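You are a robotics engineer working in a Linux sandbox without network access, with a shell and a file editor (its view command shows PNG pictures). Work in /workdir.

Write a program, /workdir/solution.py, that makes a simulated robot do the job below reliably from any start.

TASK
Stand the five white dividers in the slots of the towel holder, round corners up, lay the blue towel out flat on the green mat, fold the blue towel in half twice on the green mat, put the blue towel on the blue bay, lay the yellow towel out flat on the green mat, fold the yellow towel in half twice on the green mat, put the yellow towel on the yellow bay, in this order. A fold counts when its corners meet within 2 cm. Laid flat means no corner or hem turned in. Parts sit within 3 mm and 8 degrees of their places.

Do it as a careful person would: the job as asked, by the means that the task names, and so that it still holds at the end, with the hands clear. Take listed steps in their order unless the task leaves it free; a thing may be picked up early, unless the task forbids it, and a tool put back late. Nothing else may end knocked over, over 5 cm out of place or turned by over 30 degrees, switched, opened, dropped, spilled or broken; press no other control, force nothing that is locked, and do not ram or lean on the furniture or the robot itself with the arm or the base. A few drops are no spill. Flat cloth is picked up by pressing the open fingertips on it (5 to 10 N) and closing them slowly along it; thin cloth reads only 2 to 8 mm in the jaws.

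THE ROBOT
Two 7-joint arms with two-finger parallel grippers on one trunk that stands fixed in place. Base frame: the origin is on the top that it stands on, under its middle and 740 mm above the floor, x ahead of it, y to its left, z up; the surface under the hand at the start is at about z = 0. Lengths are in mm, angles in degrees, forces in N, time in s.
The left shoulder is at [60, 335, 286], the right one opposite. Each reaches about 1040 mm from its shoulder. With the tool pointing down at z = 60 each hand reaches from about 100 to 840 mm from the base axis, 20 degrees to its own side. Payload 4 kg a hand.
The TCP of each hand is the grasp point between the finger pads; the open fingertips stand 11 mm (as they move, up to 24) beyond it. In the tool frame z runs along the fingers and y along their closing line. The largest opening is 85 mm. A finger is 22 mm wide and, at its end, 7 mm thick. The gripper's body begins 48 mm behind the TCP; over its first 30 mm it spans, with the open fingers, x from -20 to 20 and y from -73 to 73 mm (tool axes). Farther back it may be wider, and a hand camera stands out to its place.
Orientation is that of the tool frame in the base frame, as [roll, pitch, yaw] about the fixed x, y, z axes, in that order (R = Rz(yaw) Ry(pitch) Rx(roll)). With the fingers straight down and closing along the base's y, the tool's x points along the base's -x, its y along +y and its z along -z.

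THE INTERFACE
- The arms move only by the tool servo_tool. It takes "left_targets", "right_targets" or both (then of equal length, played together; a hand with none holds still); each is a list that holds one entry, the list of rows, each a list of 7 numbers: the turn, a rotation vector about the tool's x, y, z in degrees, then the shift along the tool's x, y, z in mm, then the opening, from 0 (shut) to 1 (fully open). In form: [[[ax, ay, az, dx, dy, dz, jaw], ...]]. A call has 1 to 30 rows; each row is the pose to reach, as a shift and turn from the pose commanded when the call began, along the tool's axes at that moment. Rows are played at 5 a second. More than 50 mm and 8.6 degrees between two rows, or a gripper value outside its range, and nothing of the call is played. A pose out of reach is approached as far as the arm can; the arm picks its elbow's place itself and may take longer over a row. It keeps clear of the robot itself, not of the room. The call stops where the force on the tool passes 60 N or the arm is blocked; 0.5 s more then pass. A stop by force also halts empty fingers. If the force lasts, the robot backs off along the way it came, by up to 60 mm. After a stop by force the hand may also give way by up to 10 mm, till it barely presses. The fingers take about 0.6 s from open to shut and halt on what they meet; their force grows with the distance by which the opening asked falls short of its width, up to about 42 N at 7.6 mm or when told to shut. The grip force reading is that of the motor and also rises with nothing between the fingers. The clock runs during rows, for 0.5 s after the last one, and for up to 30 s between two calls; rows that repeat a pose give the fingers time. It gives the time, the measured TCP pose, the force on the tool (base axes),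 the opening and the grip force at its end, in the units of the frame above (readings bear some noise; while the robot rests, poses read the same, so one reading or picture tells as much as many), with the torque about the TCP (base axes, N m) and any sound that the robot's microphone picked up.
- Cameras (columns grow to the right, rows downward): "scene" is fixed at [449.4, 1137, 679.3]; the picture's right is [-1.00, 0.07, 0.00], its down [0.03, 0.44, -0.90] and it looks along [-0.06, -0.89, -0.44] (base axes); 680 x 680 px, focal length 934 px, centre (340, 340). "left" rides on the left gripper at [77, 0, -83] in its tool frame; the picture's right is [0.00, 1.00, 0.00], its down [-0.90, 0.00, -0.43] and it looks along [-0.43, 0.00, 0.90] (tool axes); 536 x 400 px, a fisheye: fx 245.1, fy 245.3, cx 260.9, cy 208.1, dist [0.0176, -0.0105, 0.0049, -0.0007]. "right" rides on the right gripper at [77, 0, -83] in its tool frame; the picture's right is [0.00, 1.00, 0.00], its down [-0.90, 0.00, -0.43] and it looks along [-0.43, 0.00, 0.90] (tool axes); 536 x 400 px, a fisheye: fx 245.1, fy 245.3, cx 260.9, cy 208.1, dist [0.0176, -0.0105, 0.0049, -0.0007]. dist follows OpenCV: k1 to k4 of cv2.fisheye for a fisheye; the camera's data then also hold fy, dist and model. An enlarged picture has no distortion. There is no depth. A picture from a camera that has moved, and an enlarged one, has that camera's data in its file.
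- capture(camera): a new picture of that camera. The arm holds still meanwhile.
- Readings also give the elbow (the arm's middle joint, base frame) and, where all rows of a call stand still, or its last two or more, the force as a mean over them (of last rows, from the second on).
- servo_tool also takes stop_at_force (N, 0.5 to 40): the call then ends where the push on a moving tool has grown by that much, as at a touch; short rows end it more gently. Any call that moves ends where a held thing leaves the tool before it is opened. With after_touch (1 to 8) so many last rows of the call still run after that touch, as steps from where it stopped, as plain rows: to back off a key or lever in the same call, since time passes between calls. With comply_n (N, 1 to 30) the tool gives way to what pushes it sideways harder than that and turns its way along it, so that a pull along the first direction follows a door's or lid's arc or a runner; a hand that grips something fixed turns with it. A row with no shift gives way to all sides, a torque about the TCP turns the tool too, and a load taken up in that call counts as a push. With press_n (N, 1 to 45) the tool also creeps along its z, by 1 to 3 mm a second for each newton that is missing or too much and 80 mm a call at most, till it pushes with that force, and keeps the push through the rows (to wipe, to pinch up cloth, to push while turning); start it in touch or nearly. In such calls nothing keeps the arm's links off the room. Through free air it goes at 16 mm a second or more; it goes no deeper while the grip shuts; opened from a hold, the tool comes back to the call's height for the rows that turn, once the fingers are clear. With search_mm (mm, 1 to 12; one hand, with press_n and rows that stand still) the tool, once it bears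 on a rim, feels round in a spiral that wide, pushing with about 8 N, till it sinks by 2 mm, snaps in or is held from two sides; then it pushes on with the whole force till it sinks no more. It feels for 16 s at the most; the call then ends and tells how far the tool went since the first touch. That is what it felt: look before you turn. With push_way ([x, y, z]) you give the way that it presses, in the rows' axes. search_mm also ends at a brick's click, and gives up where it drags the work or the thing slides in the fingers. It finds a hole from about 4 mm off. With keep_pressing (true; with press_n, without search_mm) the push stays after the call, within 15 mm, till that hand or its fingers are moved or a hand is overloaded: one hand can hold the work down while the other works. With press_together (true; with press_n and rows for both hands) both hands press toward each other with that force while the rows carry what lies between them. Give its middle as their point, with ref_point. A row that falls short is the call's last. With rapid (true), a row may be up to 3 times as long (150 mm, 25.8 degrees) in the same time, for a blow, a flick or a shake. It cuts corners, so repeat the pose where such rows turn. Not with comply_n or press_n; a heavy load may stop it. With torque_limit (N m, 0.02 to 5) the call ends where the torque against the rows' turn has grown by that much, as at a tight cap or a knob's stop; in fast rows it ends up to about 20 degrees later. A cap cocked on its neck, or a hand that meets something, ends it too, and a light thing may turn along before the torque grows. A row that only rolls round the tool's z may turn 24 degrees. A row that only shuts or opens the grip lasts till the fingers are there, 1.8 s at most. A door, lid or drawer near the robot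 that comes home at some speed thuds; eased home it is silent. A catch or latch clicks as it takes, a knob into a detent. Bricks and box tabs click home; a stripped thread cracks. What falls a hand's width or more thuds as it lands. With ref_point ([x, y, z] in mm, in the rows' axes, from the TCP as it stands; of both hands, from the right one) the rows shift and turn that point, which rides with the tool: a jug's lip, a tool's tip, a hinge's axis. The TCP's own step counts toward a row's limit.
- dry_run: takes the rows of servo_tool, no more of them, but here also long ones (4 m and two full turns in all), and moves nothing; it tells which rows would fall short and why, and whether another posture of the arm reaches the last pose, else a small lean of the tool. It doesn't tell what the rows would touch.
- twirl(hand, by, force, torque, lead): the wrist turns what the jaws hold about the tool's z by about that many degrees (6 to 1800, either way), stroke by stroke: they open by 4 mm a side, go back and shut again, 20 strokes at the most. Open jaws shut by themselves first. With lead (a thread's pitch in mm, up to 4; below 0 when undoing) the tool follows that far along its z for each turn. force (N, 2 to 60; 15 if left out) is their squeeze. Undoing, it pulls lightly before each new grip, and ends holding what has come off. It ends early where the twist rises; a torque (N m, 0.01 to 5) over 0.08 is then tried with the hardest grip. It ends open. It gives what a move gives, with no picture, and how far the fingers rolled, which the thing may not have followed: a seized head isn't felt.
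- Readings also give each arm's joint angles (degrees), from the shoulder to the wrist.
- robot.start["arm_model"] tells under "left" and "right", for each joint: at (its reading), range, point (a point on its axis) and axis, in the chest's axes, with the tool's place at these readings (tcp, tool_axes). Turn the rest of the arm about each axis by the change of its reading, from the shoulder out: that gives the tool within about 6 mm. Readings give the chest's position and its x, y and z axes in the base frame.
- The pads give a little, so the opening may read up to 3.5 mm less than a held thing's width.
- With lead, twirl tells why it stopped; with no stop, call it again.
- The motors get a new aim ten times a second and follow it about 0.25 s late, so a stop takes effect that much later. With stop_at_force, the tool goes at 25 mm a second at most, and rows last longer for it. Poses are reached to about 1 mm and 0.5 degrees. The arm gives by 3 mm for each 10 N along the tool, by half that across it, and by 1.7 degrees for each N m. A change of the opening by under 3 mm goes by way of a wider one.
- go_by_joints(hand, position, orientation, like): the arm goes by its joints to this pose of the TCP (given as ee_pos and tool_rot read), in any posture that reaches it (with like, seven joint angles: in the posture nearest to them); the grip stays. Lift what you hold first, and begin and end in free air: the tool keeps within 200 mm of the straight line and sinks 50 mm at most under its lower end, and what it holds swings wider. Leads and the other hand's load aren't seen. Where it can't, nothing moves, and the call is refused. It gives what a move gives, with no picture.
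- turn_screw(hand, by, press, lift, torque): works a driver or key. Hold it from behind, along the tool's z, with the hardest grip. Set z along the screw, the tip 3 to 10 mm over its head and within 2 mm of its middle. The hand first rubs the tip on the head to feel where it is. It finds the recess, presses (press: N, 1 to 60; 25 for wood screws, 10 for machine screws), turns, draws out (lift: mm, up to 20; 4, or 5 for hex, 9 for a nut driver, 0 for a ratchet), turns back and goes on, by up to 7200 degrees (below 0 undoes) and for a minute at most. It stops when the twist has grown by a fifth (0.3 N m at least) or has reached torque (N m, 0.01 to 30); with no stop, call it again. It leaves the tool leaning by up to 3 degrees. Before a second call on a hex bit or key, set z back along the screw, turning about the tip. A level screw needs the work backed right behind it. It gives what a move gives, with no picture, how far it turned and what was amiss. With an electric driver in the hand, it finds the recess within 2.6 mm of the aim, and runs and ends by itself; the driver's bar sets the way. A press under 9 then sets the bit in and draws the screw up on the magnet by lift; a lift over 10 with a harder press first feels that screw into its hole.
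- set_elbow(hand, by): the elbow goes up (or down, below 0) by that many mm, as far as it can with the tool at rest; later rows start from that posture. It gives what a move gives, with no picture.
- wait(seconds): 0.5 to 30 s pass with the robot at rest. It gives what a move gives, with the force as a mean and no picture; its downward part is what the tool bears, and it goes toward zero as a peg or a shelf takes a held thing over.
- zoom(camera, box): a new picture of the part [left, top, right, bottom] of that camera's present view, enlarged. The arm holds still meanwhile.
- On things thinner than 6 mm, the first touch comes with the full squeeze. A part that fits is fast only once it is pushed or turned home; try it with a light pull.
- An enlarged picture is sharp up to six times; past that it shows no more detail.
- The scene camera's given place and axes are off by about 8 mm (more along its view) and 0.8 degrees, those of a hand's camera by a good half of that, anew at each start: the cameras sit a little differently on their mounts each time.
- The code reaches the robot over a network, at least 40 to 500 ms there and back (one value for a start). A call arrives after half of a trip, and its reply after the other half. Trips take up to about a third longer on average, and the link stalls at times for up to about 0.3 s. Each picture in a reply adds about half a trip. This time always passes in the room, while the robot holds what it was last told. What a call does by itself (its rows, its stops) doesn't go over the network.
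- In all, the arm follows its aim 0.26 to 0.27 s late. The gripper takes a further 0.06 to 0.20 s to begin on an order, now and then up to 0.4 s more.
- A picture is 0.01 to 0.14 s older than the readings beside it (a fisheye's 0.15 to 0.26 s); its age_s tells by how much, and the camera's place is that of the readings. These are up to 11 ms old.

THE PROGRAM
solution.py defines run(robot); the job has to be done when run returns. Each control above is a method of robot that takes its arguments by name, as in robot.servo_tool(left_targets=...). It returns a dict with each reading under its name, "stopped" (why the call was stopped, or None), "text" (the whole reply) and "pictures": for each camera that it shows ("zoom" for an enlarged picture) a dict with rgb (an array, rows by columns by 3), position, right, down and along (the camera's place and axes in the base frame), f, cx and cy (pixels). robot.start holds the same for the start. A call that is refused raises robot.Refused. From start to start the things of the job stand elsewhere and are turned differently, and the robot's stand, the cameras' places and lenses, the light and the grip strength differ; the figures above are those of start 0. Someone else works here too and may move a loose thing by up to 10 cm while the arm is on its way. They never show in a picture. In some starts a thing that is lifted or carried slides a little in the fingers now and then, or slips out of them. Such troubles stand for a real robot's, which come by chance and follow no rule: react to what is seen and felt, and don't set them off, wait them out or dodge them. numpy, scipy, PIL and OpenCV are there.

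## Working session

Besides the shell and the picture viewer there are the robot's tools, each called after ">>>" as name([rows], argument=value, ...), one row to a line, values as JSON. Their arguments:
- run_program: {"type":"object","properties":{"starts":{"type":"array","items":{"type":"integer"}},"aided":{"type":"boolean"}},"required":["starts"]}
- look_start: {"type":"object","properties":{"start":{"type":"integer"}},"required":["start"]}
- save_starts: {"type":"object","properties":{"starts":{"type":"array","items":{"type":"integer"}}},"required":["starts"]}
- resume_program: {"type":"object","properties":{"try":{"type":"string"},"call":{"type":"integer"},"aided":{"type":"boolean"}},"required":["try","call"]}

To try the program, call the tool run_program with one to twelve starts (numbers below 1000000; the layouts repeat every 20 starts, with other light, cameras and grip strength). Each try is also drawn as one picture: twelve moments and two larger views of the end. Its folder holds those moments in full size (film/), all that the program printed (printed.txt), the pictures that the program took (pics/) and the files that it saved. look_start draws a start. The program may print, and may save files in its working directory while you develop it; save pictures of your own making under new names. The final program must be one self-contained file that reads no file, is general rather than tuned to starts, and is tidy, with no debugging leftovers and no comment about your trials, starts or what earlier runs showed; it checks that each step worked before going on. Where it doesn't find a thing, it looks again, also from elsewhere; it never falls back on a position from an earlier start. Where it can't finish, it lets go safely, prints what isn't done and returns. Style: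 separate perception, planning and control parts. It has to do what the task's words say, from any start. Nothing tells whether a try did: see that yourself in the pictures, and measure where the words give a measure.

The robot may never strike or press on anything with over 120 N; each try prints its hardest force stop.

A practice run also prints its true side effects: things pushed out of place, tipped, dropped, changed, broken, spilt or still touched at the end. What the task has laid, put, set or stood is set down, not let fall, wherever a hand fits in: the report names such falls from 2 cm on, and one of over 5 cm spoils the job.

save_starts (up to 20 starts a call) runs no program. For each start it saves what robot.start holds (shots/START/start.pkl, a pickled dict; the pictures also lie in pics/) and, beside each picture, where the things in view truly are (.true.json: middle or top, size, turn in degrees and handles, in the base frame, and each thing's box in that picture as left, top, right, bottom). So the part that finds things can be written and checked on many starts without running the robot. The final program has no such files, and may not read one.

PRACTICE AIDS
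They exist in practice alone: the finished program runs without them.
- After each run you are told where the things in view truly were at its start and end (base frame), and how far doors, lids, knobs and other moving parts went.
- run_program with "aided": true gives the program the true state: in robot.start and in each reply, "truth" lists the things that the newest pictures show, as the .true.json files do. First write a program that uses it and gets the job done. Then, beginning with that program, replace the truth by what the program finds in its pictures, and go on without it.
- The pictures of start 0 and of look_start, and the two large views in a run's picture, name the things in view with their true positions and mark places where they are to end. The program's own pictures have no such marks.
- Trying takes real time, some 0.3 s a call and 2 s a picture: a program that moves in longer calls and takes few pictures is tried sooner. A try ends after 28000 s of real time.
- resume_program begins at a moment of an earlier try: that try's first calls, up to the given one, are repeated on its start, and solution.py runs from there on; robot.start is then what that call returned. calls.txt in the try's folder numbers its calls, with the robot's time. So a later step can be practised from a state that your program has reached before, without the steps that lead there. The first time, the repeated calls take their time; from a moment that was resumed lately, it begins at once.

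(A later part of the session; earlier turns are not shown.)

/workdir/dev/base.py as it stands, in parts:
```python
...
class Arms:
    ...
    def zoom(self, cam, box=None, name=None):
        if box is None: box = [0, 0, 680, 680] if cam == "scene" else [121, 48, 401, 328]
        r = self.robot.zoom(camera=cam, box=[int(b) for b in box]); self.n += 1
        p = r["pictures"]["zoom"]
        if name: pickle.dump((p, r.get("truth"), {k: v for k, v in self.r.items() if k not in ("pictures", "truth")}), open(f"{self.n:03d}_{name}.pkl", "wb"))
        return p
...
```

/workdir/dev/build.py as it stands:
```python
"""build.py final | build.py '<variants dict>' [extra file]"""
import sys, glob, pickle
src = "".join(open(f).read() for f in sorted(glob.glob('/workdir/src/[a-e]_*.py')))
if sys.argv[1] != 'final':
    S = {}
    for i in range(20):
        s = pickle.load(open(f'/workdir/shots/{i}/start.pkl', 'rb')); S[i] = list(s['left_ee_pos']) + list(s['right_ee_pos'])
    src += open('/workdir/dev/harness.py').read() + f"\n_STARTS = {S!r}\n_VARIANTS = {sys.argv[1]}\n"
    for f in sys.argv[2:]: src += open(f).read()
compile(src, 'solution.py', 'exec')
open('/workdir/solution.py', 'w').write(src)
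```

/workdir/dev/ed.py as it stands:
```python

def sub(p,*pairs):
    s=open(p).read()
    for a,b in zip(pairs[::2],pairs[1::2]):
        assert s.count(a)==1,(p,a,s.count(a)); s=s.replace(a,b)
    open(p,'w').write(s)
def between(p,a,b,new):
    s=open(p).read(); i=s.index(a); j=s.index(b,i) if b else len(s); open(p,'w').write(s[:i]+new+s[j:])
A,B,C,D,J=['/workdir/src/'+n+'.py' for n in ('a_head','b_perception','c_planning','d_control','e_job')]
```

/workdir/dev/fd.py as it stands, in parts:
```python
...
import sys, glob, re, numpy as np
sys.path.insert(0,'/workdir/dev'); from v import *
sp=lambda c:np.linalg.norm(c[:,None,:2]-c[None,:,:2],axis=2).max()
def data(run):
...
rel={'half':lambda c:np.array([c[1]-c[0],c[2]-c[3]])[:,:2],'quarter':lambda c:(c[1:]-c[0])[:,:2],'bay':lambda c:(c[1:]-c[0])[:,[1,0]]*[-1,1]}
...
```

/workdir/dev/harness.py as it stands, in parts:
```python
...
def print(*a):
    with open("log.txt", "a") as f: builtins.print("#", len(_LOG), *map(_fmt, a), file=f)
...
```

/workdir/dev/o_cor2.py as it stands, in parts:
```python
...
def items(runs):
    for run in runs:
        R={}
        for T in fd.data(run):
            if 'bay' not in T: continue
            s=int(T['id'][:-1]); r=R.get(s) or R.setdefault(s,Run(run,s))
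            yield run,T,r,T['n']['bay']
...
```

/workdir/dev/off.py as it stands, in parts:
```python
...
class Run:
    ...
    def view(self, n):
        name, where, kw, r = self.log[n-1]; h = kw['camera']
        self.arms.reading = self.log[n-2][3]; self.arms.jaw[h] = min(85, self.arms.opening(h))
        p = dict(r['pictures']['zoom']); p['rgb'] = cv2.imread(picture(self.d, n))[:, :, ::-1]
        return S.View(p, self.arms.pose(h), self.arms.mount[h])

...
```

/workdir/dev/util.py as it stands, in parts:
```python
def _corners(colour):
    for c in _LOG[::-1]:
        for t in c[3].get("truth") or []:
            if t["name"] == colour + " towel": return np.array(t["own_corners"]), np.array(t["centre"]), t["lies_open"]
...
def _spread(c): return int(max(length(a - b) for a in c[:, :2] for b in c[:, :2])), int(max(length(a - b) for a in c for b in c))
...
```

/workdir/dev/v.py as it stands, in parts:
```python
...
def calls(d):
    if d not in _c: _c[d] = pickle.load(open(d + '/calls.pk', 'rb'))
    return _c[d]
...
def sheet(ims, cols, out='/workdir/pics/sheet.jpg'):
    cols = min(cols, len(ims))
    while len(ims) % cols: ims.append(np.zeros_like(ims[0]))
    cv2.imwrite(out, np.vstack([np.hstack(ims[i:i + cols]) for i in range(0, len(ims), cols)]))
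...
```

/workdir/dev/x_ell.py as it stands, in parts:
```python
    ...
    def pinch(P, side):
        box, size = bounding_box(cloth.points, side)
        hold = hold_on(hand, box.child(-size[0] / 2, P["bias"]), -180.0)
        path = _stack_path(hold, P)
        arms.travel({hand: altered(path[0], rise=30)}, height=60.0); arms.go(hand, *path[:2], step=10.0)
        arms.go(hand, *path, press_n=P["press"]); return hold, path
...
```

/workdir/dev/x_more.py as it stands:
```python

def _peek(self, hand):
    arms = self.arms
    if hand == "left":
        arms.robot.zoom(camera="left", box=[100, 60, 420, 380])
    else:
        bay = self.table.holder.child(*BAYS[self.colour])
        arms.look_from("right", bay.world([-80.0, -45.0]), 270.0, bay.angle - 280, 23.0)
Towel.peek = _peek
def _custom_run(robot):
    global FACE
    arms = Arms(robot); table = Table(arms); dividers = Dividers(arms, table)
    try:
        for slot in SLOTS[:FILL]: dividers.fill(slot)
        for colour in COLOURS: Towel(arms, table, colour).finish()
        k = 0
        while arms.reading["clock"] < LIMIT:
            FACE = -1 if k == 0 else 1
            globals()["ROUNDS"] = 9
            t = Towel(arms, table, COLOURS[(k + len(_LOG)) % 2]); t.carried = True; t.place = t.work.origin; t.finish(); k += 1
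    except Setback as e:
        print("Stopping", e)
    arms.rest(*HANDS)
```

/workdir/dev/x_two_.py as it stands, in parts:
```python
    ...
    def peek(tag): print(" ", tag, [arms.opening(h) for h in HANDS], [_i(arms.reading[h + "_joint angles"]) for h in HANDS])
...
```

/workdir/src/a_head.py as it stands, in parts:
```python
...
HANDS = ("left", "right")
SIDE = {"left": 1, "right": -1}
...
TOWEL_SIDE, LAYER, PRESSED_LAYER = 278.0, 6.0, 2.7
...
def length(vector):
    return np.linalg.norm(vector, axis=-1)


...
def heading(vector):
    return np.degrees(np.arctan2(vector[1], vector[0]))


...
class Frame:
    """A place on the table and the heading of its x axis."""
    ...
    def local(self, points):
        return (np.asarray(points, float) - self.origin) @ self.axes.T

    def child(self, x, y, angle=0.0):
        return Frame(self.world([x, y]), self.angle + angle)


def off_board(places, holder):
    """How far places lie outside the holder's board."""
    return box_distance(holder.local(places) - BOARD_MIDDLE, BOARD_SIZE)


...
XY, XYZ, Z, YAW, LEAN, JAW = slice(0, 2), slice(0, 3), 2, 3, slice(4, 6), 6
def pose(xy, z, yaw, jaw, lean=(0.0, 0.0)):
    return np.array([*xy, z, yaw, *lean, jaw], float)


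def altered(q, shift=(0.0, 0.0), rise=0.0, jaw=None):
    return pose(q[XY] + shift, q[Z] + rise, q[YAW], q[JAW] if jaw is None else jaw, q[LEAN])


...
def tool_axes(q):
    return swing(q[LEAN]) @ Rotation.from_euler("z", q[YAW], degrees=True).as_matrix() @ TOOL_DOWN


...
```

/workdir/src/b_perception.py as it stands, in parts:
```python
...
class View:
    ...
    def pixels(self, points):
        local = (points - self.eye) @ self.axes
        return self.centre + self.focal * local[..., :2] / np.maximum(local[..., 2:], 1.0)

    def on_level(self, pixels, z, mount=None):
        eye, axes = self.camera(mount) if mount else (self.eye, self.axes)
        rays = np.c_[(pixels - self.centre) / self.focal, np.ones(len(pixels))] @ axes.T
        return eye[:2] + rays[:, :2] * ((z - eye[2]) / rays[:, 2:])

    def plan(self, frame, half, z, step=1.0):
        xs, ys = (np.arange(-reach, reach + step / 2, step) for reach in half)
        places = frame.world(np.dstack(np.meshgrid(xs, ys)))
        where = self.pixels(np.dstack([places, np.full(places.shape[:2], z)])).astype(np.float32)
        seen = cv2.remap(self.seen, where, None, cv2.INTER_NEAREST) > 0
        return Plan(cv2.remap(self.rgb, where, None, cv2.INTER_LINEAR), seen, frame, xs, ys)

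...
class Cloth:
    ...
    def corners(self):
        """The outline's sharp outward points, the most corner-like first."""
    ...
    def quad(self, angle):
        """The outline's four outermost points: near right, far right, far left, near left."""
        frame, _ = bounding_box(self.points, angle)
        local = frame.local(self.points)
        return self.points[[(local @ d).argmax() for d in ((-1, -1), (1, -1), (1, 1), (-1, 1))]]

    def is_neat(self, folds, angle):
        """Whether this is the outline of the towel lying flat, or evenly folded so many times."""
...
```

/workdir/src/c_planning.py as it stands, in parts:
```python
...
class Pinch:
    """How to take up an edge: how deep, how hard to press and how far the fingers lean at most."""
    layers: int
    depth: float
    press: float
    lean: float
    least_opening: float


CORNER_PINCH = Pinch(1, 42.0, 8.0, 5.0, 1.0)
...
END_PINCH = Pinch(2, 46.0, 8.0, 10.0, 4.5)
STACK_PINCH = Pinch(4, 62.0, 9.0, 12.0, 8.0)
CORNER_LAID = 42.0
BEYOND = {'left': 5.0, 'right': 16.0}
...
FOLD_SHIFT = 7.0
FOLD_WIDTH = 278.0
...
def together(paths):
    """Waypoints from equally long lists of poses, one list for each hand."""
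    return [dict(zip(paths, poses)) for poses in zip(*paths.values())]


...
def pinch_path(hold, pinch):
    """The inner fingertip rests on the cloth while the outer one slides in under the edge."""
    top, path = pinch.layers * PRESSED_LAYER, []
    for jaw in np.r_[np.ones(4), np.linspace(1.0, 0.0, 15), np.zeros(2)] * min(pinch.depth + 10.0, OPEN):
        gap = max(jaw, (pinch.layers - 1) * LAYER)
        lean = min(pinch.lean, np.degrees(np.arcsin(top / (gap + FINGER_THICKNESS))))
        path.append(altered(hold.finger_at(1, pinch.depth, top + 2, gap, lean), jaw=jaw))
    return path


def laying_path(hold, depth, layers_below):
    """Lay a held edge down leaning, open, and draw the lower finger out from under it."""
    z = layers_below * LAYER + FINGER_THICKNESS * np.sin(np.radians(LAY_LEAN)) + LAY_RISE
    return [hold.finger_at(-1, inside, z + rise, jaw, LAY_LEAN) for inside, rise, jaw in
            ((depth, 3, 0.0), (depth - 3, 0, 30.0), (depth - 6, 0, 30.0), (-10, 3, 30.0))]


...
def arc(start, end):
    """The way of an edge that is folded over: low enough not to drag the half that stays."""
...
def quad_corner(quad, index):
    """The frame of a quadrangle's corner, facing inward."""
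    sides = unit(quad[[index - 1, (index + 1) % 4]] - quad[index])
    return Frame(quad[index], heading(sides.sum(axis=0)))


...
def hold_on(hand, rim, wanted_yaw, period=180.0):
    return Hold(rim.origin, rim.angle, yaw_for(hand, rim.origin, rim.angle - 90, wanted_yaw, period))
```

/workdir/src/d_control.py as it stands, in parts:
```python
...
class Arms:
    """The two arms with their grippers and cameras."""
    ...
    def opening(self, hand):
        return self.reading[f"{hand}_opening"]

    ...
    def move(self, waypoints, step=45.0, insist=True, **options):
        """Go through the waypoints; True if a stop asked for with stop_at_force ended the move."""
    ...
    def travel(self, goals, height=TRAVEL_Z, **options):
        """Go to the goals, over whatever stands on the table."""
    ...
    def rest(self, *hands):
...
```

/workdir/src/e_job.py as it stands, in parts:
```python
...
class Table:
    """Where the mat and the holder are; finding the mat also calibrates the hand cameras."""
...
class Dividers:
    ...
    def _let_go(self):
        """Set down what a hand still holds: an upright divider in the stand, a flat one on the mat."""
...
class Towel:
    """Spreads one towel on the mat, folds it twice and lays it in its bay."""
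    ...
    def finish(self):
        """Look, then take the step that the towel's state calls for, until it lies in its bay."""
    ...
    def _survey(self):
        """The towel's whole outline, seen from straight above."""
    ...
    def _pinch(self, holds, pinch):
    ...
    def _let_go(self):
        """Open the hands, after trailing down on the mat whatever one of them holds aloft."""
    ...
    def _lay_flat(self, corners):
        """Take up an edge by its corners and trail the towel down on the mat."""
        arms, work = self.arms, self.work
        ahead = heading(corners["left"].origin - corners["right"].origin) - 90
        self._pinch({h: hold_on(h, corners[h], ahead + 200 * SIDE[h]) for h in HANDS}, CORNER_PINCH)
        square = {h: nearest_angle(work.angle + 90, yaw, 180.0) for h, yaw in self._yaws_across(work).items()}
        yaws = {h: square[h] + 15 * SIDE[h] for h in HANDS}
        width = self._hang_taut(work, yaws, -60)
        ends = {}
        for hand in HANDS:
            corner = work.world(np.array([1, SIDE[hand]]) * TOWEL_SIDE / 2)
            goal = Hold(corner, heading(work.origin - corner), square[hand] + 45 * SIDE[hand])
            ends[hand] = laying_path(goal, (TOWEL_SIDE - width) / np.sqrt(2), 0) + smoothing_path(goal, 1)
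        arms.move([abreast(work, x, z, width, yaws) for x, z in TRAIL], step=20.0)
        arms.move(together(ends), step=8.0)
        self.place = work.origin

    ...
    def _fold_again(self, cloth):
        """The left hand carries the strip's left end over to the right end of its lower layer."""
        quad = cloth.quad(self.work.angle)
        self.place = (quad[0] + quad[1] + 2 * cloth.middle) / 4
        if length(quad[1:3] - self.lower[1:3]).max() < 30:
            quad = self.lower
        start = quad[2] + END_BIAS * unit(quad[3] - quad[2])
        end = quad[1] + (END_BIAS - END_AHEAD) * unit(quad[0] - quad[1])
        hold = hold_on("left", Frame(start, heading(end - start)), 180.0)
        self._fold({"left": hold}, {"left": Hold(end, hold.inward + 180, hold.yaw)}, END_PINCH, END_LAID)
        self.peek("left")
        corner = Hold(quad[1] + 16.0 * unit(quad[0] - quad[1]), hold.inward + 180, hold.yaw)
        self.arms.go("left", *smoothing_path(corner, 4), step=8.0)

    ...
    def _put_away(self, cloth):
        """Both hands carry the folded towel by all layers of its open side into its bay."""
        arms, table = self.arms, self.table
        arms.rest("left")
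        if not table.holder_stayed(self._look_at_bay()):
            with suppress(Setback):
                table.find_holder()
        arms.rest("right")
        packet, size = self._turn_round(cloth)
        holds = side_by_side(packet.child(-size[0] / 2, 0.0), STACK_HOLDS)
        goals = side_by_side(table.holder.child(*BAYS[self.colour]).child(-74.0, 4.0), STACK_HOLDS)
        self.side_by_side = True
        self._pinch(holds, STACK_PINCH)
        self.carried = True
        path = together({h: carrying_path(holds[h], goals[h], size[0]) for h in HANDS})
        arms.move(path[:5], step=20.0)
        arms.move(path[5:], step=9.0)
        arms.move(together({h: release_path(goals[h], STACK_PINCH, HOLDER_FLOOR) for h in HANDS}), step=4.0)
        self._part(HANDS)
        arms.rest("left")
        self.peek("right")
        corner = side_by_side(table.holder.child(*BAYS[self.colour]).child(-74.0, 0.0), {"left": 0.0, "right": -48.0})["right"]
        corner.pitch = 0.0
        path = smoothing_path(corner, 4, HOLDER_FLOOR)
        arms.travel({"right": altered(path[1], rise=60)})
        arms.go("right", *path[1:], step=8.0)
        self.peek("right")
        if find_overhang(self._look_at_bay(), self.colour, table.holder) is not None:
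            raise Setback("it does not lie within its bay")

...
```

```bash
cd /workdir && cat > dev/o_hf.py <<'E'
"""o_hf.py RUN id... : far edge flat, and after the first fold"""
import sys; sys.path.insert(0,'/workdir/dev')
import fd
from off import *
run=sys.argv[1]; D=[T for T in fd.data(run) if 'bay' in T]
ims=[]
for i in sys.argv[2:]:
    T=[T for T in D if T['id']==i][0]; R=Run(run,i[:-1]); row=[]
    for key,z in (('flat',5),('half',9)):
        v=R.view(T['n'][key]); f=Frame(np.array([490.,62.]),90)
        p=v.plan(f,(165,50),z,0.6); g=p.rgb[...,2 if i[-1]=='b' else 0]; g=np.clip((g/np.median(g[100:150,200:350])-0.35)*270,0,255)
        im=cv2.cvtColor(g.astype(np.uint8),8)
        for c,col in zip(T[key],((0,0,255),(0,255,0),(0,255,0),(0,0,255))):
            u=(f.local(v.on_level(v.pixels(np.array([c])),z)[0])+(165,50))/0.6; cv2.circle(im,tuple(int(x) for x in u),2,col,-1)
        im=np.ascontiguousarray(im[:,::-1]); cv2.putText(im,i+str(T[key][:,2].astype(int)),(200,13),0,.45,(0,200,200),1); ims.append(im)
sheet(ims,2)
E
python3 dev/o_hf.py 095 44y 45b 52y 42y 42b 48b
```

```text
(no output)
```

View /workdir/pics/sheet.jpg

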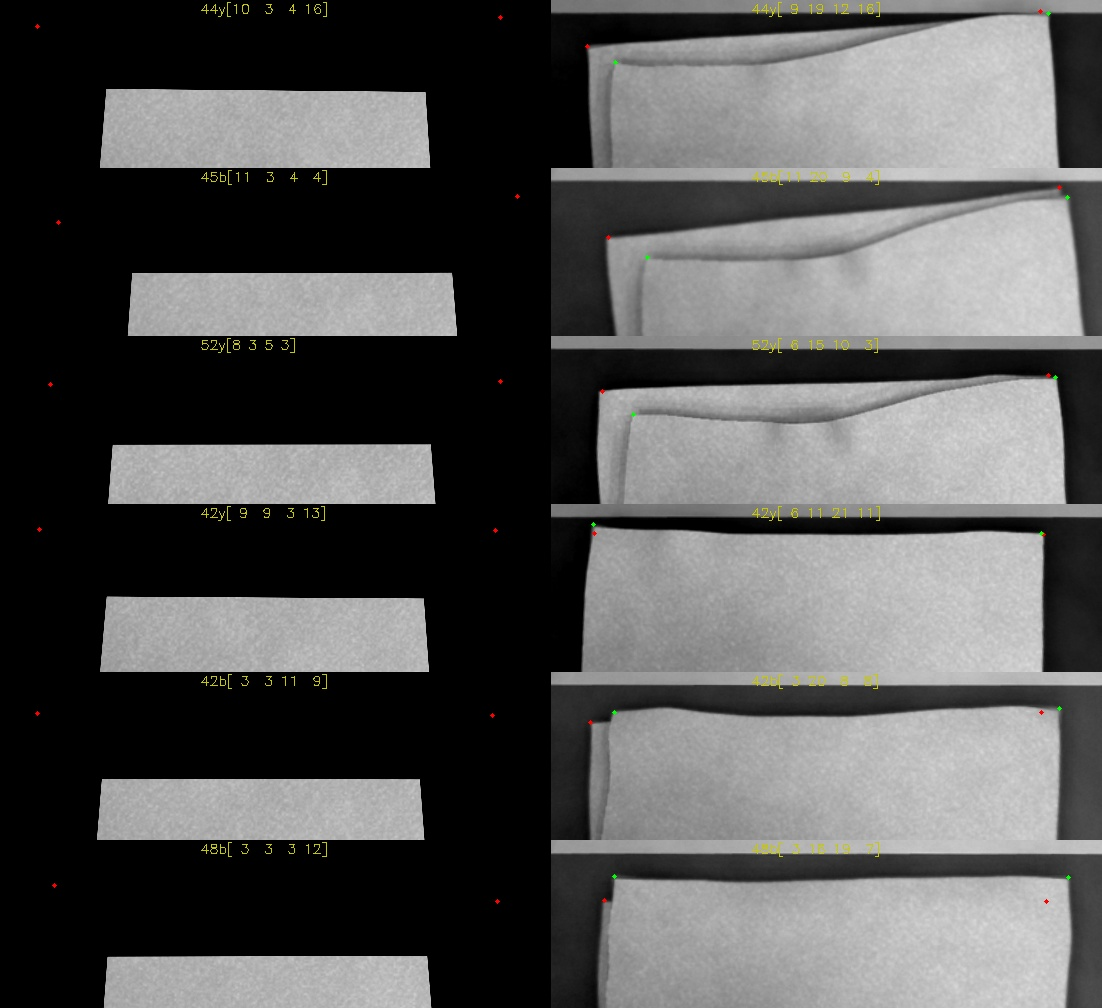

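```bash
cd /workdir && python3 - <<'E'
import sys; sys.path.insert(0,'/workdir/dev')
import fd
from off import *
I=lambda a:' '.join(','.join(str(int(round(x))) for x in r) for r in np.atleast_2d(a))
rows=[]
for T in fd.data('095')+fd.data('093'):
    if 'quarter' not in T or T['par']: continue
    log=calls(T['dir'])[0]
    n=[n for n in range(T['n']['flat'],T['n']['half']) if 'press_n' in log[n-1][2]][0]
    r,r2=log[n-1][3],log[n][3]; h=fd.rel['half'](T['half'])
    ax=Rotation.from_euler('xyz',r['left_tool_rot'],degrees=True).as_matrix(); tip=r['left_ee_pos']+ax@[0,0,24]
    loc=Frame(T['flat'][2,:2],-45).local(tip[:2])
    rows.append((h[1].sum(),f"{T['id']} {I(h)} wL {r['left_opening']} {r2['left_opening']} wR {r['right_opening']} {r2['right_opening']} z{I(T['flat'][:,2])} l3 {I(T['flat'][2,:2])} tip {I(loc)} span {length(T['flat'][1,:2]-T['flat'][2,:2]):.0f} mv {I((T['half']-T['flat'])[[0,3],:2])}"))
for r in sorted(rows)[:12]+sorted(rows)[16:21]+sorted(rows)[-6:]: print(r[1])
E
```

```text
45b -8,-1 -13,-25 wL 2.4 2.4 wR 5.3 5.4 z11,3,4,4 l3 231,186 tip 43,2 span 276 mv 8,3 -9,2
52y -3,-1 -15,-21 wL 2.5 1.3 wR 4.5 3.9 z8,3,5,3 l3 237,203 tip 42,-1 span 274 mv 6,-1 -4,1
44y -3,-1 -9,-15 wL 3.8 1.7 wR 4.4 4.4 z10,3,4,16 l3 245,203 tip 42,1 span 276 mv 6,4 -8,3
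35b 0,-2 -4,-17 wL 2.7 2.6 wR 4.7 4.1 z7,3,5,6 l3 240,206 tip 42,-2 span 275 mv 5,-1 -4,1
30b 0,-3 -4,-15 wL 2.5 2.2 wR 4.5 3.9 z9,3,6,10 l3 248,205 tip 43,0 span 272 mv 4,1 -7,3
33y -1,-2 -5,-14 wL 2.9 2.6 wR 4.5 4.5 z3,3,6,17 l3 233,205 tip 42,0 span 275 mv 4,0 -6,2
34b -3,-6 0,-16 wL 2.9 2.3 wR 4.5 4.1 z3,3,6,14 l3 243,202 tip 42,-1 span 275 mv 4,1 -3,1
37b 1,-4 -4,-12 wL 2.8 2.3 wR 4.3 4.2 z3,3,8,14 l3 247,212 tip 41,-1 span 273 mv 4,0 0,1
47y 1,-4 0,-14 wL 3.2 2.6 wR 4.8 4.5 z3,3,5,11 l3 239,185 tip 44,1 span 277 mv 1,0 -2,2
30y 3,-4 -2,-10 wL 4.2 3.3 wR 5.6 5.2 z11,3,7,3 l3 237,186 tip 41,1 span 273 mv 1,-1 -2,1
31b -2,-7 2,-12 wL 3.4 2.7 wR 4.8 4.1 z3,9,3,12 l3 254,208 tip 43,-1 span 272 mv 9,-2 -3,2
46b -3,-3 3,-13 wL 3.7 3.0 wR 4.8 4.5 z6,3,3,11 l3 246,209 tip 44,-1 span 274 mv 7,0 -4,1
42b -1,-4 6,-14 wL 3.0 3.0 wR 4.7 4.7 z3,3,11,9 l3 241,206 tip 40,-1 span 273 mv 2,0 -3,1
47b 1,-5 4,-11 wL 3.1 2.8 wR 4.5 4.5 z4,3,12,10 l3 245,207 tip 39,0 span 275 mv 1,0 -2,0
50y -2,-5 4,-11 wL 3.3 2.7 wR 4.2 3.9 z5,3,11,10 l3 251,207 tip 41,0 span 272 mv 3,1 -3,2
39b 5,-3 7,-13 wL 3.1 3.0 wR 4.2 4.2 z3,3,3,13 l3 242,199 tip 43,-1 span 278 mv -2,0 -4,1
40y 2,-8 9,-15 wL 3.5 3.2 wR 4.4 4.4 z11,3,3,14 l3 246,206 tip 42,1 span 273 mv 8,1 -3,1
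43y 3,0 3,-2 wL 3.4 2.9 wR 3.4 2.8 z8,10,3,15 l3 235,206 tip 43,0 span 278 mv 1,-1 -2,2
46y 4,-5 10,-9 wL 4.0 3.9 wR 4.5 4.1 z7,3,12,9 l3 242,203 tip 38,1 span 273 mv -1,1 -5,2
32y 12,-4 14,-12 wL 3.9 3.9 wR 4.8 4.0 z11,7,3,13 l3 260,207 tip 43,-2 span 274 mv 2,-1 1,1
48b 12,-8 12,-10 wL 2.9 2.9 wR 4.4 4.0 z3,3,3,12 l3 235,208 tip 42,-1 span 278 mv 0,0 -5,4
51b 0,-5 12,-10 wL 3.3 3.0 wR 4.7 4.5 z11,3,6,9 l3 248,208 tip 43,0 span 276 mv 4,0 -4,3
34y 7,-1 14,-5 wL 4.1 3.7 wR 4.7 4.0 z3,3,10,16 l3 251,211 tip 40,-2 span 273 mv 1,0 -1,2
```

```bash
cd /workdir && python3 - <<'E'
import sys; sys.path.insert(0,'dev')
from ed import *
sub(C,"    least_opening: float\n","    least_opening: float\n    pressed: float = PRESSED_LAYER\n",
"top, path = pinch.layers * PRESSED_LAYER, []","top, path = pinch.layers * pinch.pressed, []")
sub(J,'''        self.peek("left")
''','','''        self.peek("right")
        corner''','''        corner''',
'''        self._pinch({h: hold_on(h, corners[h], ahead + 200 * SIDE[h]) for h in HANDS}, CORNER_PINCH)
''','''        self._pinch({h: hold_on(h, corners[h], ahead + 200 * SIDE[h]) for h in HANDS}, CORNER_PINCH)
        self._trail_flat()

    def _trail_flat(self):
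        arms, work = self.arms, self.work
''')
open('dev/x_grip.py','w').write(open('dev/x_more.py').read().split('def _custom_run')[0]+'''
def _grip_trial(t, cloth, rng):
    arms = t.arms; quad = cloth.quad(t.work.angle)
    far = Frame(quad[1:3].mean(axis=0), heading(quad[2] - quad[1]) - 90)
    holds, goals, P = {}, {}, {}
    press = float(rng.choice([6, 10]))
    for hand, near in (("left", 3), ("right", 0)):
        side = SIDE[hand]
        holds[hand] = hold_on(hand, quad_corner(quad, near), 45.0 * side)
        goals[hand] = hold_on(hand, far.child(BEYOND[hand], side * FOLD_WIDTH / 2 - FOLD_SHIFT, -135 * side), holds[hand].yaw + 90 * side)
        P[hand] = Pinch(1, float(rng.choice([28, 34, 40, 46, 52, 58, 64])), press, 5.0, 1.0)
    paths = together({h: pinch_path(holds[h], P[h]) for h in HANDS})
    arms.travel({h: altered(q, rise=40) for h, q in paths[0].items()}, height=130.0)
    arms.move(paths[:2], step=12.0); arms.move(paths, press_n=press)
    out = {h: [] for h in HANDS}; idx = {}
    def note():
        q = {h: arms.pose(h) for h in HANDS}
        arms.robot.zoom(camera="scene", box=[0, 0, 680, 680]); c = _corners("blue")[0]
        for h in HANDS:
            loc = (c - q[h][XYZ]) @ tool_axes(q[h]); i = idx.setdefault(h, int(length(loc).argmin()))
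            out[h] += [round(24 - loc[i, 2]), round(loc[i, 0]), arms.opening(h)]
    note()
    ends = {h: laying_path(goals[h], P[h].depth, 1) for h in HANDS}
    arms.move(together({h: arc(arms.pose(h), end[0]) for h, end in ends.items()}))
    note()
    for h in HANDS: print("GRIP", h, idx[h] % 2, P[h].depth, press, *out[h])
    t._trail_flat()
def _custom_run(robot):
    arms = Arms(robot); table = Table(arms); rng = np.random.default_rng(int(abs(robot.start["left_ee_pos"][0]) * 10))
    t = Towel(arms, table, "blue"); k = 0
    while k < 7 and len(_LOG) < 215:
        try:
            cloth = t._survey()
            if cloth.is_neat(0, t.work.angle) and off_board(cloth.points, table.holder).min() > 36: _grip_trial(t, cloth, rng); k += 1; t.tugs = 0
            else: t._spread(cloth)
        except Setback as e: print("blue towel:", e); t._let_go()
    try:
        t.finish()
        if len(_LOG) < 330: Towel(arms, table, "yellow").finish()
    except Setback as e: print("Stopping", e)
    arms.rest(*HANDS)
''')
V=[(4,62,9,18,6,3.3),(4,62,14,16,6,3.0),(4,62,12,22,6,3.8)]
v={"all":{"ROUNDS":9}}; v.update({i:{"STACK_PINCH":V[i%3]} for i in range(20)})
open('/tmp/v','w').write(repr(v))
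E
python3 dev/build.py "$(cat /tmp/v)" dev/util.py dev/x_grip.py; python3 - <<'E'
import sys; sys.path.insert(0,'/workdir/dev')
from off import *
# hand distance at the end of the arc for the deepest grips
print(278-2*64/2**.5)
E
```

```text
187.49033200812192
```

```bash
cd /workdir && python3 - <<'E'
s=open('dev/x_grip.py').read()
s=s.replace("    paths = together({h: pinch_path(holds[h], P[h])",'''    stiff, soft = HANDS[::1 if length(_corners("blue")[0][:, :2] - quad[3]).argmin() % 2 == 0 else -1]
    P[soft].depth = float(rng.choice([d for d in (31, 37, 42, 47) if d + P[stiff].depth <= 101]))
    paths = together({h: pinch_path(holds[h], P[h])''')
open('dev/x_grip.py','w').write(s)
E
python3 dev/build.py "$(cat /tmp/v)" dev/util.py dev/x_grip.py
```

```text
(no output)
```

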